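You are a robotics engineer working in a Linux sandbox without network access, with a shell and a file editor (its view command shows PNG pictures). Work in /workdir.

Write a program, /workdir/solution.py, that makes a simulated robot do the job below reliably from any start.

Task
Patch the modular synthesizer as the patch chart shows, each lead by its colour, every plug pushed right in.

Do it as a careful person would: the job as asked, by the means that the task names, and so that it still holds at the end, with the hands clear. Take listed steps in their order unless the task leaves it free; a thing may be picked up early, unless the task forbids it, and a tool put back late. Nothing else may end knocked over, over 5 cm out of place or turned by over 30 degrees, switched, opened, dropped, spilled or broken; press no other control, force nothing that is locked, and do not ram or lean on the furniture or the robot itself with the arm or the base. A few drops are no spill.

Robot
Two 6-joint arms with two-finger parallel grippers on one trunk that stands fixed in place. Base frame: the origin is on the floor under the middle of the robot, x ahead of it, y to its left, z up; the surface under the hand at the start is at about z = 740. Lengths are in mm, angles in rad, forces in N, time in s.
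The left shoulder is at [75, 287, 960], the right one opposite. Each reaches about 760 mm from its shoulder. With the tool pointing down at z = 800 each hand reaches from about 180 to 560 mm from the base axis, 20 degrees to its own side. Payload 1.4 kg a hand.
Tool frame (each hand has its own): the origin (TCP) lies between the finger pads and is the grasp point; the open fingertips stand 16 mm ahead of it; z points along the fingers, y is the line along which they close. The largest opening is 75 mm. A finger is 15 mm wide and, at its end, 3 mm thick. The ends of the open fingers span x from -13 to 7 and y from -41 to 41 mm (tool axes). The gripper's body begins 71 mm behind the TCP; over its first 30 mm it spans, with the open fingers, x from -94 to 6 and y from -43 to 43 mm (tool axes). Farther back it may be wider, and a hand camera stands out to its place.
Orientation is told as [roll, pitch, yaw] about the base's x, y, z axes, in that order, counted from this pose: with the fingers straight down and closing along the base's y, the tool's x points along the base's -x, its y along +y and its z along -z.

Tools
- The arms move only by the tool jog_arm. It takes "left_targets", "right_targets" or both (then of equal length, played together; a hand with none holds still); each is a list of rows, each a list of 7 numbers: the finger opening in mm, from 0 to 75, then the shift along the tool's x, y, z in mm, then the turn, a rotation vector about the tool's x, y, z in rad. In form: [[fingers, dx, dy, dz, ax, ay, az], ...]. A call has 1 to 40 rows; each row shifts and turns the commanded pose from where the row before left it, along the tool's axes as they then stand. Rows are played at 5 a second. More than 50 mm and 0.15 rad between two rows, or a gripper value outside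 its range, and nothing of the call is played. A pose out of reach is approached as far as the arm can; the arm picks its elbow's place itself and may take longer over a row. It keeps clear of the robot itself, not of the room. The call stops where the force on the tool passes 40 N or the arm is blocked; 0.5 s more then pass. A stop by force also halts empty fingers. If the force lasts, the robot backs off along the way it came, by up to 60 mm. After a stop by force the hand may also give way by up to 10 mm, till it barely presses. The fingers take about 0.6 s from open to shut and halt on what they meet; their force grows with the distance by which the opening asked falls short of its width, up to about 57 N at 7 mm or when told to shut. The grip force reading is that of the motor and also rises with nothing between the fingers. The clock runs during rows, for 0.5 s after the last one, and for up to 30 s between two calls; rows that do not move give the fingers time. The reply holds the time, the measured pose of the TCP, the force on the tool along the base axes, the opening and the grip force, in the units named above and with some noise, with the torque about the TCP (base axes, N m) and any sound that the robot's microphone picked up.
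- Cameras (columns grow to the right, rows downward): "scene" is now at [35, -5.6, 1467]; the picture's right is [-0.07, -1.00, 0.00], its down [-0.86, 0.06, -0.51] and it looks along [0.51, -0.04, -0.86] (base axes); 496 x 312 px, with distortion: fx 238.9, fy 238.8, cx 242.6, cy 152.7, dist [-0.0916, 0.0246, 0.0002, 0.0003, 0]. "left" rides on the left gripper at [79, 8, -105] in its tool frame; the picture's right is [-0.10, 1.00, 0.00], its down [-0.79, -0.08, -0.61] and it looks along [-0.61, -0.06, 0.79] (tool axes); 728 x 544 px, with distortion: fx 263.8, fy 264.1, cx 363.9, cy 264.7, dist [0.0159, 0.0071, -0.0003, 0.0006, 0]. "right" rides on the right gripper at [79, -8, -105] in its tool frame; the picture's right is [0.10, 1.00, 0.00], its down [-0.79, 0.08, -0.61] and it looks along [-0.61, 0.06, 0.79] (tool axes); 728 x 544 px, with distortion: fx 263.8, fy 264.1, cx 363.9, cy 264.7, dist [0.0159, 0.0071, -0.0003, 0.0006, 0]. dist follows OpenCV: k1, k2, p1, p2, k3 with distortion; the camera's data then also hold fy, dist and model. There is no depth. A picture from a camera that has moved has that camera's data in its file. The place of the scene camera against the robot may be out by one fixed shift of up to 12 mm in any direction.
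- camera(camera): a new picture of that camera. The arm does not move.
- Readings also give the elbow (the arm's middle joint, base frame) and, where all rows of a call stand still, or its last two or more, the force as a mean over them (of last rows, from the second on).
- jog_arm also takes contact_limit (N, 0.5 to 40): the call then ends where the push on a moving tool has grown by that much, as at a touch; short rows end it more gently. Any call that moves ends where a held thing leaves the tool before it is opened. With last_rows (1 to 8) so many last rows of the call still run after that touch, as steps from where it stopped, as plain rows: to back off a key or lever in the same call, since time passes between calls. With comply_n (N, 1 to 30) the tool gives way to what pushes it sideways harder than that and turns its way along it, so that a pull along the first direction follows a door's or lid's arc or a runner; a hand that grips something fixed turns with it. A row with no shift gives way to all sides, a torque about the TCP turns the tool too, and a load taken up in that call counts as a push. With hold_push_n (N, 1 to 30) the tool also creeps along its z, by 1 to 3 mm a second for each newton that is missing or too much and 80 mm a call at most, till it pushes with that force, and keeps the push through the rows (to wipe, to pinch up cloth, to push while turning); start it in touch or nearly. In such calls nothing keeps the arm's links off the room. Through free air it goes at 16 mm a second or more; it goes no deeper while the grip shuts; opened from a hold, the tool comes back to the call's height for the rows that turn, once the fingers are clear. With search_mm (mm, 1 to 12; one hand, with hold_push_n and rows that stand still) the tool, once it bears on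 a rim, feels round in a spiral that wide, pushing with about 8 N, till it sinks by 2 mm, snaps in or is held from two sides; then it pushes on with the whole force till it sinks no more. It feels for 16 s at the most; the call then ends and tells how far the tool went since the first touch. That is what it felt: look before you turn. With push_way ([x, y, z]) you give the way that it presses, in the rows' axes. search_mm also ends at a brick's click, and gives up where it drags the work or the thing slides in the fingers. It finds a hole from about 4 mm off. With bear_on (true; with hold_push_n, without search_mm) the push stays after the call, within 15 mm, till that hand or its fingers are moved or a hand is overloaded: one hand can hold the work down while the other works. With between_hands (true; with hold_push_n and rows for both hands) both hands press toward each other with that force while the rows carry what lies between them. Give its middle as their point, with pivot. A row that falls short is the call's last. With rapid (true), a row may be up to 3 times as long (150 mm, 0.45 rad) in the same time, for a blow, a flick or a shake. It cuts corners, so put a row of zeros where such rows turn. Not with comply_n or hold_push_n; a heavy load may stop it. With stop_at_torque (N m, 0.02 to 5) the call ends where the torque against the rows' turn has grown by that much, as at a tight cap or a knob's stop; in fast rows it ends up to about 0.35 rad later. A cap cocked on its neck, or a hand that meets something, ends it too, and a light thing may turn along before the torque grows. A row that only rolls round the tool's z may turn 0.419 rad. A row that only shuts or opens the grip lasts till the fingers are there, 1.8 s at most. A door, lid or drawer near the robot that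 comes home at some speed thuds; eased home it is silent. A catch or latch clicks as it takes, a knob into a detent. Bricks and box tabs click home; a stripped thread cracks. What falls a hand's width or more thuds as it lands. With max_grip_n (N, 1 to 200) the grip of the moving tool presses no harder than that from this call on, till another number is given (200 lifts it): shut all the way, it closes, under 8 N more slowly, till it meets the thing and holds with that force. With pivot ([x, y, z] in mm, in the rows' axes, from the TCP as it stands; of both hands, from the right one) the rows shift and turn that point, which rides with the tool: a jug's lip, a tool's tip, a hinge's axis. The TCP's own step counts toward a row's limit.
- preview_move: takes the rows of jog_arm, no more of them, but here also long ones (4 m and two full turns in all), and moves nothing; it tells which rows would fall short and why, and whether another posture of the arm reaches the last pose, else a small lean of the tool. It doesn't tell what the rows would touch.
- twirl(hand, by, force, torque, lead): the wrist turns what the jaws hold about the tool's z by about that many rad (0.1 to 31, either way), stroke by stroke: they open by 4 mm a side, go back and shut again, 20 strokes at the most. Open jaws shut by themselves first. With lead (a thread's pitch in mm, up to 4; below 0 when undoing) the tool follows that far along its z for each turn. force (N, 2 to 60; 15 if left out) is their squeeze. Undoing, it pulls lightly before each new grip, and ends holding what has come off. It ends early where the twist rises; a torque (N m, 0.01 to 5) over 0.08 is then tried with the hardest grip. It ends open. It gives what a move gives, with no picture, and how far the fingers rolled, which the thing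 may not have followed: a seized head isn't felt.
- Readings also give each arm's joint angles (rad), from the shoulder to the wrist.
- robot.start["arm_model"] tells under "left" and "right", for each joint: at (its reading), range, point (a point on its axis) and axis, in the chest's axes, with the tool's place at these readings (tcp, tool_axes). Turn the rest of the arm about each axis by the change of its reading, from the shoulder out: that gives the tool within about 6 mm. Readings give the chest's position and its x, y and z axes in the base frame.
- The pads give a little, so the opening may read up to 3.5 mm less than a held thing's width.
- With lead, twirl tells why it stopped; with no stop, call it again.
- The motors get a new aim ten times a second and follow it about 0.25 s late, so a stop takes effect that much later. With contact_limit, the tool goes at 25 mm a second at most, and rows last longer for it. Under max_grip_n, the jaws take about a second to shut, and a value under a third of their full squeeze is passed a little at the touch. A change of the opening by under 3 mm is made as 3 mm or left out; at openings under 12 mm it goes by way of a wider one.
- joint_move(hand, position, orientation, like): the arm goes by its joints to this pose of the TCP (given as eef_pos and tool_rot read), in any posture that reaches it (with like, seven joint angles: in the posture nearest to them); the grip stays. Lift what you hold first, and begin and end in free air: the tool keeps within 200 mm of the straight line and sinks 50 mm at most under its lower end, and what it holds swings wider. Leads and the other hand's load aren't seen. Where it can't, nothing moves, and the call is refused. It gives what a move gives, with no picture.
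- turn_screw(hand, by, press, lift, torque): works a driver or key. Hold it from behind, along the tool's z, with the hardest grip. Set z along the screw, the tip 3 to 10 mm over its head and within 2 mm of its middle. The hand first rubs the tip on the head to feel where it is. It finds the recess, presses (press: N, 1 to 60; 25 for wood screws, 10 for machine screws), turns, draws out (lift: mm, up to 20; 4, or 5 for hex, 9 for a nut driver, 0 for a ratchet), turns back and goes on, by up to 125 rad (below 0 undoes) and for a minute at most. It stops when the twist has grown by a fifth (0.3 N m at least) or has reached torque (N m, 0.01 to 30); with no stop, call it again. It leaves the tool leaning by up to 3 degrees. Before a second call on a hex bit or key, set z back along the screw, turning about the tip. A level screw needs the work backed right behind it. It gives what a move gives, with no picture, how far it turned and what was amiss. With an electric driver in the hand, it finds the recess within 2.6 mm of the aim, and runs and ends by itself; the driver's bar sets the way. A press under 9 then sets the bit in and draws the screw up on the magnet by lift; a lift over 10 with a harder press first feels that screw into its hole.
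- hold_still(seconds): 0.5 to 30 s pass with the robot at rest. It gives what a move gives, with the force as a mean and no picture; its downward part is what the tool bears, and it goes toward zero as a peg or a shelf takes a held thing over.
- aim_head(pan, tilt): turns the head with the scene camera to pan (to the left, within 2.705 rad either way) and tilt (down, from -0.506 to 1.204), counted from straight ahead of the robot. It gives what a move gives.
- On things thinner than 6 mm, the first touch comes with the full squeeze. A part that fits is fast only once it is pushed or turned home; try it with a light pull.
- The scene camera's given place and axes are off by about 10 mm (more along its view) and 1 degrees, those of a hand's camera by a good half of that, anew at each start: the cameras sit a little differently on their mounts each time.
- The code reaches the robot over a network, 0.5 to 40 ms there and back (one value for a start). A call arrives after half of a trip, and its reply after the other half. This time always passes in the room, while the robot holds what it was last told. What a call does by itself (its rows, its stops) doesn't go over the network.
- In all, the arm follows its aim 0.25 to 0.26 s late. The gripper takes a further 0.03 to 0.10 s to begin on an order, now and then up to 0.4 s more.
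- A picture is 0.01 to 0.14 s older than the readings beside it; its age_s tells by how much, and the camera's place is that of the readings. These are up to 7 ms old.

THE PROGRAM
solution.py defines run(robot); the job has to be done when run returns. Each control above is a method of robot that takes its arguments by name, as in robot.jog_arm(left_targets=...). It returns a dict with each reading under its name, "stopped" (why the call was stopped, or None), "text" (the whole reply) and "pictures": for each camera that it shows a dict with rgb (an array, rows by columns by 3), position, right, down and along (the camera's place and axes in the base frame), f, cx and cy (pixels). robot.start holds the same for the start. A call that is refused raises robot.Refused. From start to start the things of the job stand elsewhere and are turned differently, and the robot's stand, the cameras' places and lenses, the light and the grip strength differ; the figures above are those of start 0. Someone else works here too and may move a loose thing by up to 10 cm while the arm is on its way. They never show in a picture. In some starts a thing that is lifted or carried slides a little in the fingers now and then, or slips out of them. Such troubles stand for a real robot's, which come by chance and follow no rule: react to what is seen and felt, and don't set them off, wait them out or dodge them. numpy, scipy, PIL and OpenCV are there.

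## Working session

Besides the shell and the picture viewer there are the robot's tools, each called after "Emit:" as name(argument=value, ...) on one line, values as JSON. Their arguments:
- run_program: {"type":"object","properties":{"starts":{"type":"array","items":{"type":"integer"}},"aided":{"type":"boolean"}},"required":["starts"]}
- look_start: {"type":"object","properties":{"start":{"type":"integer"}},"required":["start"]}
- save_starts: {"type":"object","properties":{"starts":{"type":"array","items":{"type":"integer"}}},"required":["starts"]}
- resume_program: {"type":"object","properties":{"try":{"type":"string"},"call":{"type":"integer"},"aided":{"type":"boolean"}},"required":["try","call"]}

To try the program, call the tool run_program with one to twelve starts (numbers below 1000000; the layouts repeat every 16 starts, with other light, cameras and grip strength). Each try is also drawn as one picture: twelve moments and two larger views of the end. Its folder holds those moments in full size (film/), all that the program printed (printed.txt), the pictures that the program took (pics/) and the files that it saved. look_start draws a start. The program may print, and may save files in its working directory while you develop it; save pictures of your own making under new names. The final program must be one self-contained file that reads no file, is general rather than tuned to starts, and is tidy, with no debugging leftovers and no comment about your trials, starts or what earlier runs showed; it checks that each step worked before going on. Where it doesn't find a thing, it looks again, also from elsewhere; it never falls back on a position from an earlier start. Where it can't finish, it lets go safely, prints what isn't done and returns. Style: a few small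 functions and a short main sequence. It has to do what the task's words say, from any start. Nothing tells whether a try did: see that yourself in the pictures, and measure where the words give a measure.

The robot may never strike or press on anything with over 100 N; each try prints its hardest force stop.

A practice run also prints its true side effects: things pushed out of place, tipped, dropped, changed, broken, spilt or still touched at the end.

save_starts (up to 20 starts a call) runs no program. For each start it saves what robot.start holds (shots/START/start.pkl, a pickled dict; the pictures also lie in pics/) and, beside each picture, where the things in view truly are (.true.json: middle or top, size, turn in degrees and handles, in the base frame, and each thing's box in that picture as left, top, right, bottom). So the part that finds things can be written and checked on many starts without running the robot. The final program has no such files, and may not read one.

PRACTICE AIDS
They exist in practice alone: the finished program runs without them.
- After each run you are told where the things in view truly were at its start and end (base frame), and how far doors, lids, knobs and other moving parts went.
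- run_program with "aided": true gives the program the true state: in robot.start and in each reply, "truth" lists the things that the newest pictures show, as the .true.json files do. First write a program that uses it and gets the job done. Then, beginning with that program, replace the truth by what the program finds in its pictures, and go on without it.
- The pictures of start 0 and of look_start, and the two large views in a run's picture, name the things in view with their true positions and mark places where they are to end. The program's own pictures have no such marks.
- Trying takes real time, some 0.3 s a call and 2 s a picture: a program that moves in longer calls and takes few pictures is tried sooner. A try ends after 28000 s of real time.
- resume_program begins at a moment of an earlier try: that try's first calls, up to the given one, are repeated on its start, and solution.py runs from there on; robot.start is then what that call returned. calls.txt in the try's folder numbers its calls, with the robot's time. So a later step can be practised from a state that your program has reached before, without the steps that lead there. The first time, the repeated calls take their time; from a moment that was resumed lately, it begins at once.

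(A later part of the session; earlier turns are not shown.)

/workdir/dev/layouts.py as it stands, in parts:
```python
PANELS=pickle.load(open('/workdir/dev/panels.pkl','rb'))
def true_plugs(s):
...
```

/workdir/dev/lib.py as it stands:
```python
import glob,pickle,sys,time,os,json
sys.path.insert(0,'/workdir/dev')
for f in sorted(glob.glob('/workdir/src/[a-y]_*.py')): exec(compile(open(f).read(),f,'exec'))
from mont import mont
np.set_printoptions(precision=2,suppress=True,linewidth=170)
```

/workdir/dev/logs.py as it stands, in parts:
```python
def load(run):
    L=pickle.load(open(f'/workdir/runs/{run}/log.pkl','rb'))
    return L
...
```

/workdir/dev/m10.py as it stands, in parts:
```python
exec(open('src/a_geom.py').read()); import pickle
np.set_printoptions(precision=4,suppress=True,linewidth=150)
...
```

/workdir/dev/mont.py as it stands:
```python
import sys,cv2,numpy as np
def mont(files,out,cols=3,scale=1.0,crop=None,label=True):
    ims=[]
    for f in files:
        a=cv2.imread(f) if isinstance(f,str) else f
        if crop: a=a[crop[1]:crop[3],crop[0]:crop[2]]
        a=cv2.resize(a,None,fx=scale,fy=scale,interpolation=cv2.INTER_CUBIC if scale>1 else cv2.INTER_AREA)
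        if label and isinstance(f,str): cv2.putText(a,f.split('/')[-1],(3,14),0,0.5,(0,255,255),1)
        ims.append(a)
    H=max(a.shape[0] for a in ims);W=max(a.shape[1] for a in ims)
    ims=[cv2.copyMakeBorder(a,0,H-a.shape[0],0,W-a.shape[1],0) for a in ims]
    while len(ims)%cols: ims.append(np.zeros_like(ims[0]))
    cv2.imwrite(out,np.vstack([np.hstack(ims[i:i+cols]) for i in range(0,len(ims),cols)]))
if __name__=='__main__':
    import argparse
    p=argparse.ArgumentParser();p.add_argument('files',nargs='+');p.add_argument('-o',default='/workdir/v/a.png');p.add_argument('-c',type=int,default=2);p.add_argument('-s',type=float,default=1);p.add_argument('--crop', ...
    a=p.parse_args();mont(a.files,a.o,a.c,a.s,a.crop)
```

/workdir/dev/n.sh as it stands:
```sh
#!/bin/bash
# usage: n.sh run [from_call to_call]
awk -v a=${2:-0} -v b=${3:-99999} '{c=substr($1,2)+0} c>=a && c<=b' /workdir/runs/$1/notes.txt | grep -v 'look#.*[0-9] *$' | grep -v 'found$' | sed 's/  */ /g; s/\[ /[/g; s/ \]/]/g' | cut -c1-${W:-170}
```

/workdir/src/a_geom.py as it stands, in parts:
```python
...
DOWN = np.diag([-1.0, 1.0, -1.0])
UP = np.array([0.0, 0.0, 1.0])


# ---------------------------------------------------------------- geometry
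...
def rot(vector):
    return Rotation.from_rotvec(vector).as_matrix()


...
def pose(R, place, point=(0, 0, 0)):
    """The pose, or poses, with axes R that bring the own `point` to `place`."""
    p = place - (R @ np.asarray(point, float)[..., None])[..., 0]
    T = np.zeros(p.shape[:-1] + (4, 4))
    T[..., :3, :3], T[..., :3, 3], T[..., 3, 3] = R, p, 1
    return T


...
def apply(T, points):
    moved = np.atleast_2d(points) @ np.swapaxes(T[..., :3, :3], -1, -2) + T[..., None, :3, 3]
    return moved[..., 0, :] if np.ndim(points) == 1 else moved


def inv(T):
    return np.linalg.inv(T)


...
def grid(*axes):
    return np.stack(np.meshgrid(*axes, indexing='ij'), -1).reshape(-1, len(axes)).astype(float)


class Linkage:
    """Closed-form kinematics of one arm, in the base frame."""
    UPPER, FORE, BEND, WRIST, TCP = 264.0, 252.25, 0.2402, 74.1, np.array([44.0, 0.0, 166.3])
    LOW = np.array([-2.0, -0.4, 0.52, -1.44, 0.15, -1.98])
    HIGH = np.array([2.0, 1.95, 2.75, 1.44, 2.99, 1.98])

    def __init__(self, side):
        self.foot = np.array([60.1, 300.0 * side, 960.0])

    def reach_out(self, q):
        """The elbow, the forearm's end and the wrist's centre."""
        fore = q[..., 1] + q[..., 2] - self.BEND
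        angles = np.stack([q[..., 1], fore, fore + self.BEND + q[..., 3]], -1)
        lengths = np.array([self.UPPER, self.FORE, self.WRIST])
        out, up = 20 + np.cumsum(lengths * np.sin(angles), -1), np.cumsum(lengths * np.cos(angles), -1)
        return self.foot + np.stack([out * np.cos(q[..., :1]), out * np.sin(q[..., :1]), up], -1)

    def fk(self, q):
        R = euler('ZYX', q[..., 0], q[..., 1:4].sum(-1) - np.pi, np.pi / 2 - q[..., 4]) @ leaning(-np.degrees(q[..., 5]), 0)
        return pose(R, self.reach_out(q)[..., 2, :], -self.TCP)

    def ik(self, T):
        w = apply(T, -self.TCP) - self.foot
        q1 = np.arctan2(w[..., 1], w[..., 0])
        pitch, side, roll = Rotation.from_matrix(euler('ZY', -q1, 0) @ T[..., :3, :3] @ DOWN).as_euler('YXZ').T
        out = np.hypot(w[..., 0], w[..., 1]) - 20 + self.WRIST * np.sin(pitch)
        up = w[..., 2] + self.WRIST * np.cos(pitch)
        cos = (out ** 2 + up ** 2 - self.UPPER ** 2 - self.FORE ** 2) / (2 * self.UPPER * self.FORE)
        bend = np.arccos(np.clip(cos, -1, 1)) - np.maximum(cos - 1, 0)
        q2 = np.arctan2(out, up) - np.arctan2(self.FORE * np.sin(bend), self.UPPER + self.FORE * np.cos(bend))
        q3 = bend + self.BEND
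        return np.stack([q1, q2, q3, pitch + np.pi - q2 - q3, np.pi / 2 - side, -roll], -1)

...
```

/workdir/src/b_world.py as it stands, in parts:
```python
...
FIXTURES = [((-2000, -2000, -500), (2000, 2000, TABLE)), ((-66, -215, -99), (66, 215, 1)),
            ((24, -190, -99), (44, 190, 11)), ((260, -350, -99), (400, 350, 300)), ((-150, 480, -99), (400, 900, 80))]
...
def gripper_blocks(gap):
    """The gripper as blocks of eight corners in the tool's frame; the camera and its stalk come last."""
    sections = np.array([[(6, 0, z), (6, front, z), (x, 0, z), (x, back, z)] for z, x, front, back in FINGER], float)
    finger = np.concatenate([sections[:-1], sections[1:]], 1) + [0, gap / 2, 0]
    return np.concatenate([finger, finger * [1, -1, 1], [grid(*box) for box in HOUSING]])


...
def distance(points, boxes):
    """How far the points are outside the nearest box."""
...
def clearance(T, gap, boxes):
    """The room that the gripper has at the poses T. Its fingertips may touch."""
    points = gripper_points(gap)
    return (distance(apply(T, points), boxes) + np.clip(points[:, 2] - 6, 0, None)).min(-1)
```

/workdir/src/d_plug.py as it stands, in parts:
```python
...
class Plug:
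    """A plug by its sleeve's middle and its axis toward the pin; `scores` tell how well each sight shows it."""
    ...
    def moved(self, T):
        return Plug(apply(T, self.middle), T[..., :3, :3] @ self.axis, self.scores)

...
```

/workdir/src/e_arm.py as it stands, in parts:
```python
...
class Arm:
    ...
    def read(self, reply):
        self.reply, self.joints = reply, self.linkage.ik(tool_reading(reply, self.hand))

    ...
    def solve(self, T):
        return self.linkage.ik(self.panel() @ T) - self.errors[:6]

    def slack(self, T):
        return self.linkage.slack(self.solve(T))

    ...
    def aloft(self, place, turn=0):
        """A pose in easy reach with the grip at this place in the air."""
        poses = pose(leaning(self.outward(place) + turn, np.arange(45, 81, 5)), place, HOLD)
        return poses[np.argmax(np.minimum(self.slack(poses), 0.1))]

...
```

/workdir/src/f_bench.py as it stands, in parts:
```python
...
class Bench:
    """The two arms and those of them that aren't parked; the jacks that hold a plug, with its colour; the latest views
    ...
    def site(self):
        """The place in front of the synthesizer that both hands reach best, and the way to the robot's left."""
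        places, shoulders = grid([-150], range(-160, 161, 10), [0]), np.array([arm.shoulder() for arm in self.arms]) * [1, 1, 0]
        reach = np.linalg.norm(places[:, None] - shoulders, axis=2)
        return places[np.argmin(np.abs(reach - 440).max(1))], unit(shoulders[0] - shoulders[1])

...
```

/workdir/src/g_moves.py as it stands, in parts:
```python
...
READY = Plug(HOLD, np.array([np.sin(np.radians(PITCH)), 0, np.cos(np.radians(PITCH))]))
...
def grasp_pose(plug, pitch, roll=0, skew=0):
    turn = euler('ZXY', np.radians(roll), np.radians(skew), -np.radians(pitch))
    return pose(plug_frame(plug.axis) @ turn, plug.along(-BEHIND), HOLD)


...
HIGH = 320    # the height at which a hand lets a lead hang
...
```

```bash
cd /workdir && for s in 2 9 0; do echo ---- $s; W=150 dev/n.sh 030_start$s | grep -v ' again \| strain \| true \|look#\|drag\| close ' | sed 's/hand out of reach, approached as far as the arm can//; s/the commanded pose is now.*//' | cut -c1-135 | head -62; done
```

```text
---- 2
[29 65s] ===== patch blue
[31 69s] found P([171.2 -107.3 -44.5] [-55 -82 16] [84]) P([134.1 -87.6 -44.5] [-53 -84 14] [83])
[33 71s] grasp right P([170.1 -106.6 -42.9] [-48 -87 7] [74 73]) [135. 6. 0.]
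[39 86s] down P([1. 2.4 13.9] [70 0 -71] [14 23 53]) gap 9.6
[43 103s] scene [84.6 -195.9 329.3] [-4.2 -0.5 -2.4] b[86 -198 325]y189t84 b[160 -164 55]y41t1
[48 122s] hanging
[52 125s] hanging P([-111.1 95.6 47.1] [24 -59 -77] [57 54])
[52 125s] grasp left P([-111.1 95.6 47.1] [24 -59 -77] [57 54]) [60. 90. 0.]
[58 144s] hanging
[63 170s] ===== patch blue
[67 179s] found P([-143.2 68. -44.5] [-93 -37 0] [83]) P([-133.2 110. -44.5] [-83 -55 0] [77])
[69 182s] grasp right P([-146.9 62.5 -34.2] [-94 -34 -1] [83 78]) [90. 0. 0.]
[76 196s] down P([-0.5 -1.2 10.8] [100 0 0] [21 23 73]) gap 9.6
[80 206s] scene [-49.8 192. 320.2] [-1. -0.7 -1.2] b[-43 190 313]y231t7 b[-70 223 106]y148t8
[85 225s] hanging
[89 228s] hanging P([-140.9 81. 101.] [16 -58 -80] [58 54])
[89 228s] grasp left P([-140.9 81. 101.] [16 -58 -80] [58 54]) [60. 90. 0.]
[95 246s] hanging
[100 272s] ===== patch red
[102 277s] found P([-88.4 -201.8 -44.5] [45 -89 0] [67]) P([-8.6 -250.2 -44.5] [-53 85 0] [52]) P([2.4 -265.8 -44.5] [-77 63 8] [48])
[104 280s] grasp right P([-7.2 -254.6 -43.2] [49 -87 0] [46 90]) [90. 0. 180.]
[112 301s] down P([-1.5 -0.7 12.3] [-100 0 0] [13 24 83]) gap 9.4
[117 320s] scene [-80.8 -201.3 274.5] [-3.1 -0.7 -12.4] r[-72 -204 274]y9t158
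[119 324s] scene [-73.7 -200.9 310.2] [-2.1 0.1 -13.1] r[-65 -203 309]y9t156
[121 328s] scene [-53.8 -197.1 415.6] [-1.9 -0.5 -2.8] r[-46 -199 418]y9t176 r[-103 -139 121]y87t55
[126 346s] hanging
[130 350s] hanging P([-147.5 12.5 7.7] [-51 -52 -69] [82 76])
[130 350s] grasp left P([-147.5 12.5 7.7] [-51 -52 -69] [82 76]) [60. 48. 0.]
[136 367s] down P([-0. -1. 10.6] [87 0 50] [17 14 80]) gap 9.6
[144 392s] hanging P([-175.7 9.6 90.2] [12 -81 -57] [82 70])
[144 392s] grasp right P([-175.7 9.6 90.2] [12 -81 -57] [82 70]) [60. 30. 0.]
[145 395s] STOP ['r'] ['right : row 11 (row 11: the arm would meet the other arm; short by 5.0 mm a
[149 402s] hanging
[153 410s] hanging P([-178.9 10.3 92.6] [7 -82 -56] [74 75])
[153 410s] grasp right P([-178.9 10.3 92.6] [7 -82 -56] [74 75]) [60. 30. 0.]
[154 413s] STOP ['r'] ['right : row 11 (row 11: the arm would meet the other arm; short by 6.0 mm a
[162 451s] STOP ['r'] ['stopped in row 5 (right hand): the force on the tool passed its limit at 43 N (the readings are from after the 
[162 451s] shoved [2.5 -5.8 19.9]
[166 458s] scene [-40.5 -80.2 176.4] [-0.7 0. -0.4] S[8 -2 -21]y-7t0
[169 470s] STOP ['r'] ['stopped in row 4 (right hand): the force on the tool passed its limit at 44 N (the readings are from after the 
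[169 470s] shoved [5.8 2.7 24.9]
[173 477s] scene [-39.1 -80.1 175.9] [-1.8 -0.3 -0.7] S[8 -2 -21]y-7t0
[176 489s] STOP ['r'] ['stopped in row 4 (right hand): the force on the tool passed its limit at 41 N (the readings are from after the 
[176 489s] shoved [3.6 1.7 22.]
[180 496s] scene [-39.2 -79.8 174.2] [-2.9 -1.6 -1.5] S[8 -2 -21]y-7t0
[182 506s] STOP ['r'] ['stopped in row 21 (right hand): the force on the tool passed its limit at 40 N (the readings are from after the
[183 508s] STOP ['r'] ['stopped in row 4 (right hand): the force on the tool passed its limit at 45 N (the readings are from after the 
[183 508s] shoved [2.2 3. 20.4]
[187 515s] scene [-40.6 -81.5 176.2] [-2.1 -1.4 -1.3] S[8 -1 -21]y-7t0
[190 530s] shoved [5. -8.6 -19.5]
[194 539s] scene [-40.9 -81.7 175.9] [0.4 -0.3 -0.2] S[9 -2 -21]y-6t0
[197 554s] shoved [6.6 -9.8 -19.6]
[201 564s] scene [-42.1 -82.7 176.3] [-3.3 -0.5 -0.6] S[10 -2 -21]y-6t0
[201 564s] ===== patch red
[203 566s] found P([-178.9 35.7 -44.5] [99 16 0] [81]) P([-252. -19.2 -44.5] [-31 -95 0] [46])
[205 569s] grasp right P([-179.4 35.4 -44.5] [99 15 0] [79 76]) [90. 0. 180.]
[213 586s] down P([-1.3 0.2 11.4] [-100 0 0] [24 22 79]) gap 9.6
[218 604s] scene [-179.3 30.4 328.4] [-0.6 -0.8 -2.] r[-162 -11 68]y124t49 r[-175 29 330]y-64t133
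[223 619s] hanging P([-137.1 -33. 69.9] [-29 -71 -64] [84 70])
[223 619s] grasp left P([-137.1 -33. 69.9] [-29 -71 -64] [84 70]) [60. 72. 0.]
[230 639s] down P([-1. -2.9 11.1] [87 0 50] [23 20 86]) gap 9.8
[238 665s] hanging P([-189.3 11.3 105.1] [26 -97 -1] [76 52])
---- 9
[29 66s] ===== patch blue
[31 69s] found P([138.7 -60.5 -44.5] [-23 -97 0] [86])
[36 85s] shoved [-15.7 -4.5 6.8]
[41 99s] scene [-59.6 -99.7 147.1] [0. 0.1 -0.9] S[13 -4 -21]y-1t0
[43 101s] found P([146.2 -55.1 -44.5] [-20 -98 0] [86])
[48 115s] shoved [-14.7 -4.1 6.]
[52 126s] scene [-65.8 -100. 150.2] [1.9 2. 0.2] S[11 -2 -23]y-2t0
[54 128s] found P([149.4 -52.9 -44.5] [-18 -98 0] [87]) P([109.1 -43.8 -44.5] [-15 -99 0] [53])
[59 143s] shoved [-16.6 -3.8 6.2]
[63 153s] scene [-68.1 -102.3 144.1] [0.3 -0.3 -0.9] S[10 -2 -24]y-3t0
[65 155s] found P([152.8 -50.9 -44.5] [-17 -99 0] [85]) P([112. -42.1 -44.5] [-14 -99 0] [78])
[70 170s] shoved [-16.9 -3.5 1.4]
[75 184s] scene [-54.8 -102.3 153.3] [4. 2.3 1.4] S[14 -3 -24]y-4t0
[77 186s] found P([117.9 -38.4 -44.5] [-14 -99 0] [88]) P([159.4 -45.6 -44.5] [-18 -98 3] [83])
[82 200s] shoved [-17.3 -1.9 2.5]
[86 211s] scene [-64.7 -104.2 149.7] [1.3 0.8 -1.4] S[10 -2 -24]y-5t0
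[86 211s] grasp right P([158.3 -45.7 -43.7] [-18 -98 4] [82 77]) [140. 24. 0.]
[92 231s] down P([2.9 8.5 14.9] [64 -1 -77] [17 15 50]) gap 7.8
[95 241s] STOP ['r'] ['stopped in row 8 (right hand): the held thing left the tool; 
[95 241s] ['heard: thud']
[96 241s] scene [86. -42.2 198.7] [0. -0.5 -0.9] S[10 -2 -24]y-5t0
[98 244s] scene [78.9 -43.8 367.7] [-0.8 -0.2 -0.3] 
[98 244s] ===== patch blue
[100 247s] found P([144.2 -61.6 -44.5] [-41 -91 0] [88]) P([117.3 -42.4 -44.5] [-47 -88 0] [87])
[105 262s] shoved [-15.2 -0.1 1.8]
[109 273s] scene [-63.3 -102.3 154.3] [-1.2 -0.4 -0.4] S[10 -3 -23]y-6t0
[111 275s] found P([146.8 -59.7 -44.5] [-40 -92 0] [87]) P([119.6 -40.9 -44.5] [-47 -88 2] [81])
[116 289s] shoved [-16.4 1.1 2.8]
[120 299s] scene [-63.4 -104.5 151.9] [1.7 1.3 0.1] S[10 -2 -24]y-6t0
[122 301s] found P([149.6 -58. -44.5] [-38 -92 0] [87]) P([122.4 -39.2 -44.5] [-45 -89 1] [83])
[127 316s] shoved [-17.5 -1.1 -0.6]
[132 329s] scene [-61.6 -105.1 153.8] [0.3 -0.6 -0.8] S[9 -2 -24]y-7t0
[134 331s] found P([152.3 -56.5 -44.5] [-38 -92 0] [87]) P([124.8 -37.9 -44.5] [-44 -90 1] [83])
[139 346s] shoved [-17.8 0.2 -0.6]
[143 358s] scene [-61.6 -104.5 155.4] [1.8 1.2 -0.3] S[9 -2 -24]y-8t0
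[145 360s] found P([155.1 -54.5 -44.5] [-37 -93 0] [87]) P([127.3 -36.5 -44.5] [-44 -90 3] [82])
[150 374s] shoved [-18.2 -0.2 -0.2]
[154 385s] scene [-60.5 -106.6 156.5] [2.4 2.1 0.9] S[9 -2 -24]y-8t0
[154 385s] grasp right P([152.9 -55.3 -42.4] [-36 -93 0] [86 78]) [135. 18. 12.]
[162 407s] down P([-0.8 -0.2 16.6] [70 21 -69] [23 23 51]) gap 9.5
[166 420s] scene [76.6 -58.1 319.] [1.5 -0.2 0.] b[93 -56 308]y193t72 b[161 -12 53]y66t7
[171 437s] hanging
[175 445s] hanging P([-100.3 8.1 46.3] [-14 -1 -99] [49 55])
[175 445s] grasp left P([-100.3 8.1 46.3] [-14 -1 -99] [49 55]) [60. 24. 0.]
[182 463s] down P([-0.7 -0.2 11.8] [86 0 50] [8 8 53]) gap 9.5
[190 484s] hanging
[194 490s] hanging
[198 497s] hanging
[206 536s] STOP ['r'] ['stopped in row 8 (right hand): the force on the tool passed its limit at 40 N (the readings are from after the 
[206 536s] shoved [3.8 2.3 18.3]
[210 542s] scene [-63.1 -106.5 157.2] [-2.8 -1.7 -0.8] S[10 0 -25]y-8t0
[213 552s] STOP ['r'] ['stopped in row 6 (right hand): the force on the tool passed its limit at 41 N (the readings are from after the 
[213 552s] shoved [7.4 1.8 24.3]
[217 558s] scene [-62.8 -105.2 155.4] [-2.7 -1.6 -0.3] S[10 0 -25]y-8t0
[220 568s] STOP ['r'] ['stopped in row 6 (right hand): the force on the tool passed its limit at 42 N (the readings are from after the 
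[220 568s] shoved [6.5 -0.5 23.4]
[224 574s] scene [-62.7 -105. 155.4] [-2.2 -0.7 -1.2] S[10 0 -25]y-8t0
[227 585s] STOP ['r'] ['stopped in row 5 (right hand): the force on the tool passed its limit at 42 N (the readings are from after the 
[227 585s] shoved [6.9 5.2 24.]
[231 591s] scene [-62.5 -105.4 155.1] [-1.9 -2. -1.5] S[10 0 -25]y-8t0
[234 601s] STOP ['r'] ['stopped in row 6 (right hand): the force on the tool passed its limit at 43 N (the readings are from after the 
[234 601s] shoved [6.7 0.6 23.5]
---- 0
[29 66s] ===== patch blue
[31 70s] found P([166.3 -37.1 -44.6] [0 -100 -1] [90]) P([124.2 -34.1 -44.5] [-2 -100 0] [90])
[36 84s] shoved [-15.9 1.7 4.3]
[41 97s] scene [-24.9 -67.3 124.] [1.7 1.6 -0.2] S[-16 -3 -21]y-2t0
[43 100s] found P([128.8 -31.2 -44.5] [-1 -100 0] [90]) P([171.3 -32.9 -44.5] [0 -100 0] [90])
[48 114s] shoved [-15.7 1.1 2.4]
[52 126s] scene [-24.9 -68.9 124.7] [-3.7 -1.3 -2.] S[-16 -4 -21]y-3t0
[54 129s] found P([130.9 -29.8 -44.5] [1 -100 0] [91]) P([173. -31.4 -44.5] [0 -100 0] [90])
[59 143s] shoved [-15.4 1.7 2.9]
[63 154s] scene [-25.1 -68.9 121.6] [-1.3 -0.1 -0.7] S[-16 -4 -21]y-4t0
[65 156s] found P([133. -28.6 -44.5] [1 -100 0] [91]) P([175.1 -29.4 -44.5] [-1 -100 0] [86])
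[70 169s] shoved [-16.6 1.4 2.9]
[74 179s] scene [-43.1 -77.7 154.2] [-0.9 -0.3 -1.] S[-17 -4 -21]y-4t0
[76 181s] found P([135.3 -27. -44.5] [0 -100 0] [89]) P([177.8 -27.6 -44.5] [1 -100 0] [87])
[81 194s] shoved [-16.4 0.8 2.2]
[85 204s] scene [-42.9 -78.2 155.2] [1. 0.4 0.5] S[-17 -4 -21]y-5t0
[85 204s] grasp right P([134.5 -26.6 -43.6] [1 -100 0] [87 80]) [125. 24. 0.]
[91 221s] down P([0.7 2.6 13.7] [82 0 -57] [19 23 54]) gap 7.5
[93 229s] ===== patch blue
[95 232s] found P([141.6 -24.8 -44.5] [7 -100 0] [90]) P([180. -25.6 -44.5] [3 -100 0] [86])
[100 247s] shoved [-16.9 -0.1 -0.3]
[105 261s] scene [-45.4 -78.9 153.7] [-0.8 -0.8 -0.9] S[-19 -4 -21]y-5t0
[107 262s] found P([143.9 -23.1 -44.5] [8 -100 0] [89]) P([182.4 -23.4 -44.5] [3 -100 0] [86])
[112 276s] shoved [-16.9 0. -1.5]
[117 289s] scene [-47.6 -81.2 148.5] [-0.5 -1. -1.1] S[-18 -5 -21]y-6t0
[119 291s] found P([145.8 -21.6 -44.5] [9 -100 0] [91]) P([183.9 -21.5 -44.5] [5 -100 0] [89])
[124 306s] shoved [-17.6 1.3 -0.6]
[128 317s] scene [-46.5 -82.3 151.] [-0.3 -0.1 -1.7] S[-18 -5 -22]y-7t0
[130 320s] found P([148.1 -19.6 -44.5] [11 -99 0] [91]) P([186.6 -18.7 -44.5] [6 -100 0] [88])
[135 333s] shoved [-16.8 0.5 0.]
[139 344s] scene [-42.6 -81.2 157.6] [-3.3 -0.5 -1.] S[-17 -5 -22]y-7t0
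[141 346s] found P([149.6 -18.2 -44.5] [11 -99 0] [90]) P([187.9 -17.2 -44.5] [7 -100 0] [88])
[146 360s] shoved [-17.6 0.2 0.6]
[150 370s] scene [-42.3 -81.9 153.2] [-0.7 -0.2 -0.9] S[-17 -5 -23]y-7t0
[150 370s] grasp right P([148.4 -18.1 -43.2] [10 -99 0] [88 82]) [130. 18. -12.]
[156 388s] down P([1.4 1.2 12.9] [75 -21 -63] [22 21 57]) gap 9.3
[160 400s] scene [78.4 -17.6 319.8] [1.8 0.2 -0.7] b[140 13 52]y-11t6 b[66 -21 310]y215t72
[165 418s] hanging
[169 422s] hanging P([-85.6 85.5 46.4] [41 -54 -74] [53 52])
[169 422s] grasp left P([-85.6 85.5 46.4] [41 -54 -74] [53 52]) [60. 102. 0.]
[175 443s] hanging
[183 484s] shoved [42.8 9.3 21.3]
[187 493s] scene [-68.9 -79.2 166.5] [-3.4 -0.9 -2.3] S[-16 -4 -22]y-7t0
[187 493s] ===== patch red
[191 498s] found P([-95.5 -238.8 -44.5] [39 -92 0] [89]) P([-69.6 -227.3 -44.5] [26 -96 0] [78])
[193 501s] grasp right P([-95.4 -239.1 -44.5] [39 -92 0] [90 92]) [85. 0. 180.]
[199 518s] down P([-2.6 1.2 9.6] [-100 0 -9] [27 27 88]) gap 9.6
[204 536s] scene [-50.7 -195.9 327.1] [-1.5 -0.2 -2.] r[-65 -199 330]y7t141
[209 554s] hanging P([-184.1 1.7 13.8] [-3 6 -100] [79 89])
[209 554s] grasp left P([-184.1 1.7 13.8] [-3 6 -100] [79 89]) [60. -18. 0.]
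[215 570s] down P([-3.1 -0.3 11.4] [86 0 51] [23 26 81]) gap 9.9
[223 592s] hanging P([-154.9 10.8 97.4] [37 -90 -24] [69 62])
[223 592s] grasp right P([-154.9 10.8 97.4] [37 -90 -24] [69 62]) [60. 30. 0.]
[224 596s] STOP ['r'] ['right : row 13 (row 13: the arm would meet the other arm; short by 5.0 mm a
[228 603s] hanging P([-154.6 9.5 97.8] [37 -90 -23] [56 68])
[228 603s] grasp right P([-154.6 9.5 97.8] [37 -90 -23] [56 68]) [60. 30. 0.]
[250 752s] down P([-33.5 -18.4 29.8] [93 -4 35] [1 9 87]) gap 0.0
[257 773s] hanging P([-149.4 7.1 102.8] [73 -58 -35] [80 53])
[257 773s] grasp right P([-149.4 7.1 102.8] [73 -58 -35] [80 53]) [60. 18. 0.]
[288 994s] down P([-39.3 -97.5 53.3] [92 24 30] [16 18 58]) gap 0.0
[291 1009s] STOP ['r'] ['right : row 26 (row 26: joint 4 at its end (1 is at the shoulder); short b
[296 1036s] ===== patch red
```

```bash
cd /workdir
grep -h "would meet\|its end" runs/030_*/notes.txt | sed 's/.*STOP//; s/hand out of reach, approached as far as the arm can//' | cut -c1-200; cat > dev/m26.py <<'E'
exec(open('/workdir/dev/lib.py').read())
s=pickle.load(open('/workdir/shots/0/start.pkl','rb'))
print([ (j['range']) for j in s['arm_model']['left']['joints']] if 'joints' in s['arm_model']['left'] else s['arm_model']['left'])
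L=Linkage(1); q=np.array([-106,10,241,-8,105,-55])/100; T=L.fk(q); print(T[:3,3], L.reach_out(q)); 
for b in apply(T,gripper_blocks(60))[-4:]: print(b.min(0),b.max(0))
E
python dev/m26.py
```

```text
 ['r'] ['right : row 13 (row 13: the arm would meet the other arm; short by 5.0 mm and 0'] [ 85  18 171  93 165 -49]
 ['r'] ['right : row 26 (row 26: joint 4 at its end (1 is at the shoulder); short by 6.0'] [  58  -22  183  153  153 -174]
 ['l'] ['left : row 19 (row 19: the arm would meet the other arm; short by 10.0 mm and 0'] [-63  55 138 109 183 -17]
 ['l'] ['left : row 17 (row 17: the arm would meet the other arm; short by 8.0 mm and 0.'] [-65  46 154  91 183 -23]
 ['l'] ["left : row 24 (row 24: the arm would meet the robot's body; short by 6.0 mm and"] [-106   10  241   -8  105  -55]
 ['r'] ['right : row 11 (row 11: the arm would meet the other arm; short by 5.0 mm and 0'] [ 92   7 187  73 161 -35]
 ['r'] ['right : row 11 (row 11: the arm would meet the other arm; short by 6.0 mm and 0'] [ 86   8 184  76 151 -38]
 ['r'] ['right : row 13 (row 13: the arm would meet the other arm; short by 5.0 mm and 0'] [ 86   7 179  86 153 -31]
 ['r'] ['right : row 15 (row 15: the arm would meet the other arm; short by 3.0 mm and 0'] [129  40 156 105 218  -3]
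 ['r'] ['right : row 11 (row 11: the arm would meet the other arm; short by 3.0 mm and 0'] [ 82   9 176  86 146 -45]
 ['l'] ['left : row 13 (row 13: the arm would meet the other arm; short by 5.0 mm and 0.'] [-85   0 171 109 150 -14]
 ['l'] ['left : row 13 (row 13: the arm would meet the other arm; short by 4.0 mm and 0.'] [-85   0 169 110 151 -13]
 ['l'] ['left : row 14 (row 14: the arm would meet the other arm; short by 7.0 mm and 0.'] [-85  17 168  84 146  37]
 ['l'] ['left : row 12 (row 12: the arm would meet the other arm; short by 7.0 mm and 0.'] [-93  16 177  66 140  60]
 ['r'] ['right : row 13 (row 13: the arm would meet the other arm; short by 6.0 mm and 0'] [ 82  19 172  81 156 -90]
{'at': [0.68452, 0.13177, 0.0, 1.49121, 1.51355, 1.57481, 0.67911], 'range': [[-2.58309, 3.01942], [-1.53589, 2.05949], [0.0, 0.0], [0.03491, 3.05433], [-1.53589, 1.53589], [0.03491, 3.10669], [-2.05949, 2.05949]], 'point': [[60.0, 300.0, -40.9], [75.5, 287.3, 0.0], [75.5, 287.3, 0.0], [102.3, 265.4, 261.7], [294.3, 108.7, 308.9], [325.2, 83.5, 235.1], [294.8, 108.5, 199.6]], 'axis': [[0.0, 0.0, -1.0], [0.6323, 0.7747, 0.0], [0.0, 0.0, 0.0], [0.6323, 0.7747, 0.0], [0.6323, 0.7747, 0.0], [0.7747, -0.6323, 0.0052], [-0.0066, 0.0002, 1.0]], 'slides': [False, False, False, False, False, False, False], 'tcp': [251.7, 108.7, 68.3], 'tool_axes': [[-1.0, 0.0054, -0.0066], [0.0054, 1.0, -0.0001], [0.0066, -0.0002, -1.0]]}
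[291.42  15.69 861.84] [[  82.76  259.56 1222.68]
 [ 177.16   91.12 1060.37]
 [ 200.82   48.9  1004.25]]
[206.9  -26.67 902.42] [314.6   82.17 995.33]
[143.81  -9.21 929.67] [ 285.27   97.32 1053.47]
[150.76  31.67 882.79] [218.39  73.3  952.95]
[132.53  34.53 855.3 ] [180.    87.43 891.35]
```

```bash
cd /workdir && awk '{c=substr($1,2)+0} c>=168 && c<=217' runs/030_start5/notes.txt | grep -v 'drag\|push\|landed' | sed 's/  */ /g' | cut -c1-150; python - <<'E'
exec(open('/workdir/dev/lib.py').read()); exec(open('/workdir/dev/logs.py').read())
L=load('030_start5'); S=None
for i,e in enumerate(L):
    for t in e['truth']:
        if t['name'].startswith('modular'): S=pose(rot(np.radians(t['yaw']+90)*UP),np.array(t['centre'])+[0,0,20])
    if e['call']>160:
        P=[(apply(inv(S),np.array(t['centre'],float)),t['tilt']) for t in e['truth'] if t['name']=='red plug']
        print(i,e['call'],e['hand'],e['placed'],S[:3,3],[(p.round(1),apply(inv(e['tool']),p).round(1),t) for p,t in P if np.linalg.norm(apply(inv(e['tool']),p))<80])
print([t for t in L[5]['truth'] if t['name'].startswith('modular')])
E
```

```text
[169 472s] look#45 l (114, 147, 0) [ 0.3 -0.2 -0. 0.8 -2.4 -1.9] 3 
[169 472s] close P([-125.6 3.3 85.8] [ 37 -79 -50] [13 11 91])
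[169 472s] true [ 5.3 -0.2 -4.1] tilt 59 est 60
[174 484s] down P([ 0.1 0.2 11.6] [86 1 50] [13 11 91]) gap 9.4
[180 506s] look#46 r (166, 187, 3) [-0.1 -0.1 0.4 0.3 -3.3 0.1] 3 
[182 509s] look#47 r (128, 135, 3) [-0. -0. 0.1 -0.4 -0.9 1.4] 1 
[182 509s] hanging P([-157.8 23.4 111.8] [ 86 -48 -15] [83 58])
[182 509s] grasp right P([-157.8 23.4 111.8] [ 86 -48 -15] [83 58]) [60. 24. 0.]
[184 514s] look#48 r (102, 107, 9) [-0.2 -0.3 -0.4 -0.8 0.2 -1. ] 3 
[184 514s] close P([-159.6 21.6 112.9] [ 87 -47 -14] [23 17 88])
[184 514s] true [-3.6 -3.1 0.2] tilt 80 est 82
[189 525s] down P([-0.9 -1.2 10.9] [86 0 50] [23 17 88]) gap 9.6
[189 525s] ===== plug_in red
[189 525s] plan 0.0 [('left', 0), ('right', 5)]
[193 541s] look#49 l (109, 175, 0) [-0.3 0.2 0.1 1.6 0.6 0.4] 3 
[193 541s] true [14.1 -1.1 -4.9] tilt 3 est 1
[193 541s] held P([ 3. 1.3 14.1] [87 -1 50] [78]) strain 0.0
[211 584s] look#50 l (118, 190, 0) [-0.2 0. 0.1 0.2 -0.7 0. ] 1 
[211 584s] standing? 0 [ 0. 0. -6.2] [0.]
[212 588s] ===== second red
[216 601s] look#51 r (73, 98, 5) [-0.3 0.1 0.4 -0.1 0.3 -0.2] 4 
[216 601s] true [-8. -2.9 -0.5] tilt 0 est 1
[216 601s] held P([ 8.5 2.8 16.4] [87 0 50] [76]) strain 0.0
41 161 left True [519. -17. 790.] []
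42 163 left True [519. -17. 790.] []
43 165 left True [519. -17. 790.] []
44 167 left True [519. -17. 790.] []
45 169 left True [519. -17. 790.] [(array([-124.1,    1.7,   84. ]), array([-0.5, -0.6, 57.9]), 59)]
46 180 right True [519. -17. 790.] []
47 182 right True [519. -17. 790.] []
48 184 right True [519. -17. 790.] [(array([-157.8,   19.5,  112. ]), array([ 6.4, -0.3, 54.6]), 80)]
49 193 left True [519. -17. 790.] [(array([-33.3, 179.9,  36. ]), array([ 1.2,  1.9, 22.2]), 3)]
50 211 left True [519. -17. 790.] []
51 216 right True [519. -17. 790.] [(array([-5.9, 82.8, 39. ]), array([11.3,  3. , 14.5]), 0)]
52 226 right True [519. -17. 790.] []
[{'name': 'modular synthesizer', 'centre': [525.0, -19.0, 770.0], 'size': [430.0, 136.0, 61.0], 'yaw': -90.0, 'tilt': 0, 'foot_top_z': [740.0, 801.0]}]
```

```bash
cd /workdir && cat dev/layouts.py dev/t3.py; cat > dev/m27.py <<'E'
exec(open('/workdir/dev/lib.py').read()); exec(open('/workdir/dev/layouts.py').read())
E
python dev/layouts.py | head -5
```

```text
PANELS=pickle.load(open('/workdir/dev/panels.pkl','rb'))
def true_plugs(s):
    out={}
    st,r,p=pickle.load(open(glob.glob(f'/workdir/runs/01[45]_start{s}/log.pkl')[0],'rb'))
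    for t in st['truth']+p['truth']:
        if t['name'].endswith(' plug'):
            h=np.radians(t['yaw']+90); a=np.array([np.cos(h),np.sin(h),0]); c=np.array(t['centre'])+2*a; c[2]=745.5
            L=out.setdefault(t['name'].split()[0],[])
            if all(np.linalg.norm(c-x[0])>5 for x in L): L.append((c,a))
    if s==15: out['blue']=[(np.array([690,-185,745.5]),np.array([0,-1.,0]))]
    for k,L in out.items():
        if len(L)==1: c,a=L[0]; L.append((c+42*np.cross(a,UP),a))
    return out
exec(open('/workdir/dev/lib.py').read()); exec(open('/workdir/dev/layouts.py').read())
def note(*a): print(*a,end=' ')
class R: start=pickle.load(open('/workdir/shots/0/start.pkl','rb'))
b=Bench(R)
for s in range(16):
    P=PANELS[s].copy(); P[2,3]=790; b.plugged={}
    for a in b.arms: a.given_panel=P; a.joints=a.parked
    t=time.process_time(); print(s,b.site()[0][1],end=' ')
    st,arm,plug,ang=choose_grasp(b,b.arms,[Plug(c,ax,[.9,.9]).moved(inv(P)) for c,ax in true_plugs(s)['blue']]); print(f'blue {st:.0f}',arm.hand[0],ang,f'{time.process_time()-t:.1f}s',end=' ')
    note=lambda *a:print(f'{a[1]:.0f}'+''.join(f'{h[0]}{j}' for h,j in a[2]),end=' ')
    for c in CHART:
        (f,j),(g,k)=choose_jacks(b,c); goal=seating(f,READY,j,b.boxes())[0]; W=waiting(b,g,goal)
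        print(f'w{clearance(W,10,bulk(goal)+bulk(way_in(f,goal))):.0f}/{g.slack(W):.1f}',end=' '); b.plugged.update({x:c for x in CHART[c]})
    print(f'{time.process_time()-t:.1f}s')Traceback (most recent call last):
  File "/workdir/dev/layouts.py", line 1, in <module>
    PANELS=pickle.load(open('/workdir/dev/panels.pkl','rb'))
           ^^^^^^
NameError: name 'pickle' is not defined. Did you forget to import 'pickle'?
```

```bash
cd /workdir && cat > dev/m27.py <<'E'
exec(open('/workdir/dev/lib.py').read()); exec(open('/workdir/dev/layouts.py').read())
class R: start=pickle.load(open('/workdir/shots/0/start.pkl','rb'))
b=Bench(R)
A=grid(range(35,150,5),range(-30,31,3),grid((0,180),range(-36,37,12)).sum(1))
for s in range(16):
    if s==3: continue
    print(s,[(c.round()[:2].astype(int).tolist()) for c,ax in true_plugs(s)['blue']],round(np.degrees(np.arctan2(*true_plugs(s)['blue'][0][1][1::-1]))),end=' | ')
    for deg in (0,5,10):
        P=PANELS[s].copy(); P[2,3]=790; P=P@pose(rot(-np.radians(deg)*UP),np.array([0,185.,0]),(0,185,0))
        best=(99,)
        for a in b.arms:
            a.given_panel=P
            for k,(c,ax) in enumerate(true_plugs(s)['blue']):
                pl=Plug(c,ax).moved(inv(P)); T=grasp_pose(pl,*A.T); sl=a.slack(T); ok=sl>0.03
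                if not ok.any(): continue
                cl=clearance(T[ok],22,FIXTURES); cost=np.abs(A[ok,1])+np.abs(np.sin(np.radians(A[ok,2])))*10+100*(cl<3); i=np.argmin(cost)
                best=min(best,(cost[i].round(),a.hand[0],k,*A[ok][i].astype(int).tolist()))
        print(best[1:],end=' ')
    print()
E
python dev/m27.py | tr -d "',"
```

```text
0 [[700 -86] [658 -82]] -95 | () (r 1 85 21 180) (r 1 135 0 -24) 
1 [[679 -162] [640 -177]] -68 | (r 0 95 24 156) (r 1 135 3 -36) (r 1 135 3 -36) 
2 [[678 -153] [641 -134]] -118 | (r 0 140 0 0) (r 0 140 0 0) (r 1 130 0 0) 
4 [[682 -186] [644 -168]] -115 | (r 0 135 0 -12) (r 1 130 0 0) (r 1 130 0 0) 
5 [[681 -199] [639 -198]] -91 | (r 0 135 0 -36) (r 1 125 0 -24) (r 1 125 0 -24) 
6 [[688 -18] [647 -23]] -82 | () (r 1 135 3 -36) (r 1 140 0 -36) 
7 [[688 -191] [647 -183]] -101 | (r 0 140 0 -24) (r 1 135 0 -12) (r 1 135 0 -12) 
8 [[686 -61] [644 -61]] -90 | () () (r 1 135 0 -24) 
9 [[692 -10] [651 0]] -104 | () () () 
10 [[691 -143] [649 -149]] -81 | (r 1 130 0 -36) (r 1 130 0 -36) (r 1 130 0 -36) 
11 [[676 -242] [635 -251]] -78 | (r 1 125 0 -36) (r 1 125 0 -36) (r 1 135 3 192) 
12 [[689 -118] [647 -119]] -89 | () (r 1 135 0 -24) (r 1 135 0 -24) 
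13 [[695 -81] [653 -81]] -90 | (r 1 85 24 192) (r 1 140 0 -24) (r 1 140 0 -24) 
14 [[673 384] [646 352]] -41 | (l 0 135 0 180) (l 0 135 0 180) (l 0 140 0 180) 
15 [[690 -185] [648 -185]] -90 | (r 1 130 0 -24) (r 1 130 0 -24) (r 1 130 0 -24) 
```

```bash
cd /workdir && python - <<'E'
import re
p='src/a_geom.py'; s=open(p).read()
s=s.replace('''    HIGH = np.array([2.0, 1.95, 2.75, 1.44, 2.99, 1.98])
''','''    HIGH = np.array([2.0, 1.95, 2.75, 1.44, 2.99, 1.98])
    HAND = np.array([(0, 0, -5), (-30, 0, -35), (-50, 0, -70), (-44, 0, -120), (30, 0, -122), (80, 0, -115)])
    RADII = np.array([45, 45, 45, 45, 45, 45, 25, 48, 58, 45, 18, 26])    # of balls round the forearm, the wrist and the hand
''')
s=s.replace('''    def ik(self, T):''','''    def balls(self, q):
        points = self.reach_out(q)
        forearm = np.linspace(points[..., 0, :], points[..., 1, :], 5, axis=-2)
        return np.concatenate([forearm, points[..., 2:, :], apply(self.fk(q), self.HAND)], -2)

    def room(self, q, others):
        """How far the arm is from the trunk and from the other arm's balls."""
        balls = self.balls(q)
        gaps = (np.linalg.norm(balls[..., None, :] - others, axis=-1) - self.RADII).min(-1)
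        return (np.minimum(gaps, distance(balls, TRUNK)) - self.RADII).min(-1)

    def ik(self, T):''')
s=s.replace('''UP = np.array([0.0, 0.0, 1.0])
''','''UP = np.array([0.0, 0.0, 1.0])
TRUNK = [((-500, -400, 0), (130, 400, 905)), ((-500, -60, 0), (60, 60, 2000))]    # boxes in the base frame
''')
open(p,'w').write(s)
E
cat > dev/m28.py <<'E'
exec(open('/workdir/dev/lib.py').read()); exec(open('/workdir/dev/logs.py').read())
class R: start=pickle.load(open('/workdir/shots/0/start.pkl','rb'))
b=Bench(R)
for run,h,q,swapped in (('4',0,[-85,0,171,109,150,-14],0),('4',0,[-85,17,168,84,146,37],1),('4',0,[-93,16,177,66,140,60],1),('5',1,[82,19,172,81,156,-90],1),('2',1,[92,7,187,73,161,-35],1),('2',1,[86,8,184,76,151,-38],1),('0',1,[85,18,171,93,165,-49],1),('11',0,[-106,10,241,-8,105,-55],0)):
    L=load('030_start'+run)
    for a in b.arms: a.given_panel=[e for e in L if e['hand']==a.hand][-1]['panel']
    arm=b.arms[h]; site,left=b.site(); o=arm.other; q=np.array(q)/100
    oq=o.solve(o.aloft(site+HIGH*UP-60*swapped*arm.side*left)); ob=o.linkage.balls(oq); mb=arm.linkage.balls(q)
    G=np.linalg.norm(mb[:,None]-ob,axis=-1)-Linkage.RADII-Linkage.RADII[:,None]
    print(run,round(arm.linkage.room(q,ob)),np.unravel_index(G.argmin(),G.shape),G.min().round(),oq)
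E
python dev/m28.py | sed 's/np.int64//g'
```

```text
4 21 ((8), (7)) 21.0 [ 0.76  0.16  1.25  0.94  1.57 -0.  ]
4 20 ((8), (6)) 20.0 [ 0.65  0.01  1.42  0.92  1.57 -0.  ]
4 20 ((8), (6)) 20.0 [ 0.65  0.01  1.42  0.92  1.57 -0.  ]
5 31 ((8), (6)) 31.0 [-0.67 -0.04  1.45  0.94  1.57  0.  ]
2 24 ((8), (6)) 24.0 [-0.75 -0.14  1.55  0.94  1.57  0.  ]
2 22 ((8), (6)) 22.0 [-0.75 -0.14  1.55  0.94  1.57  0.  ]
0 35 ((5), (7)) 35.0 [-0.68 -0.02  1.45  0.93  1.57  0.  ]
11 3 ((8), (6)) 114.0 [ 0.78  0.11  1.3   0.94  1.57 -0.  ]
```

```bash
cd /workdir && grep 'look#' runs/030_start5/notes.txt | sed -n 26,46p | sed 's/  */ /g' | cut -c1-90; cat runs/030_*/notes.txt | grep 'look#' | grep -v UNPL | awk '{print ($NF=="SLID")?"S":$NF}' | sort -n | uniq -c | tr '\n' ';' | sed 's/  */ /g'
```

```text
[80 211s] look#25 r (153, 159, 4) [ 0.3 -0.2 0.2 1.4 0.1 0.7] 3 
[82 214s] look#26 r (91, 94, 2) [ 0.2 -0.3 -0. -0.6 0.8 0.4] 2 
[84 223s] look#27 r (7, 8, 1) UNPLACED
[100 269s] look#28 l (166, 190, 0) [-0.5 0. 0.9 3.5 -4.5 0. ] 15 
[102 275s] look#29 l (124, 135, 4) [-0.2 0.3 1.4 -2.1 -4.4 0.9] 22 
[104 279s] look#30 l (25, 97, 0) UNPLACED
[116 317s] look#31 r (138, 189, 3) [-1.1 -0.3 0.8 5.8 -5.8 0.5] 34 
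[118 321s] look#32 r (93, 135, 4) [-0.2 -0.6 0.7 3.7 -5.8 0.5] 18 
[121 328s] look#33 r (89, 96, 5) [-0.5 -0.3 1.2 5.8 -3.4 2. ] 28 
[123 331s] look#34 r (122, 144, 5) [-0.3 -0.1 0.7 3.5 -4.9 0.4] 14 
[125 336s] look#35 r (172, 190, 0) [-0.1 -0. 0.3 -0.1 -1.9 0. ] 1 
[127 341s] look#36 r (127, 134, 4) [-0.1 0.1 0.3 1.3 -1.7 1.8] 3 
[129 346s] look#37 r (100, 112, 6) [-0.1 -0.2 0.1 1. 0.3 0.6] 1 
[144 405s] look#38 r (176, 176, 8) [-0.1 -0.3 -0.3 1. -0.3 0. ] 4 
[146 408s] look#39 r (103, 108, 10) [-0.4 -0.3 0. -1.3 1.8 -1.6] 8 
[148 415s] look#40 r (63, 78, 8) [-0.2 -0. -0. 0.4 1. -0.6] 2 
[161 454s] look#41 l (161, 190, 0) [-0.3 0. 0.5 3. -2.4 -0.1] 6 
[163 460s] look#42 l (126, 135, 5) [-0.1 0.1 0.7 -0.4 -3.7 0.3] 10 
[165 461s] look#43 l (124, 135, 5) [ 0. 0.1 0.5 0. -2.1 0.7] 5 
[167 463s] look#44 l (151, 163, 4) [-0. -0. 0.3 0.4 -1.9 0.3] 3 
[169 472s] look#45 l (114, 147, 0) [ 0.3 -0.2 -0. 0.8 -2.4 -1.9] 3 
 26 0; 14 S; 78 1; 71 2; 43 3; 29 4; 41 5; 17 6; 13 7; 13 8; 5 9; 6 10; 3 11; 3 12; 2 13; 4 14; 1 15; 4 16; 3 17; 2 18; 3 19; 3 20; 1 21; 1 22; 1 23; 1 24; 1 27; 1 28; 1 33; 1 34; 1 38;
```

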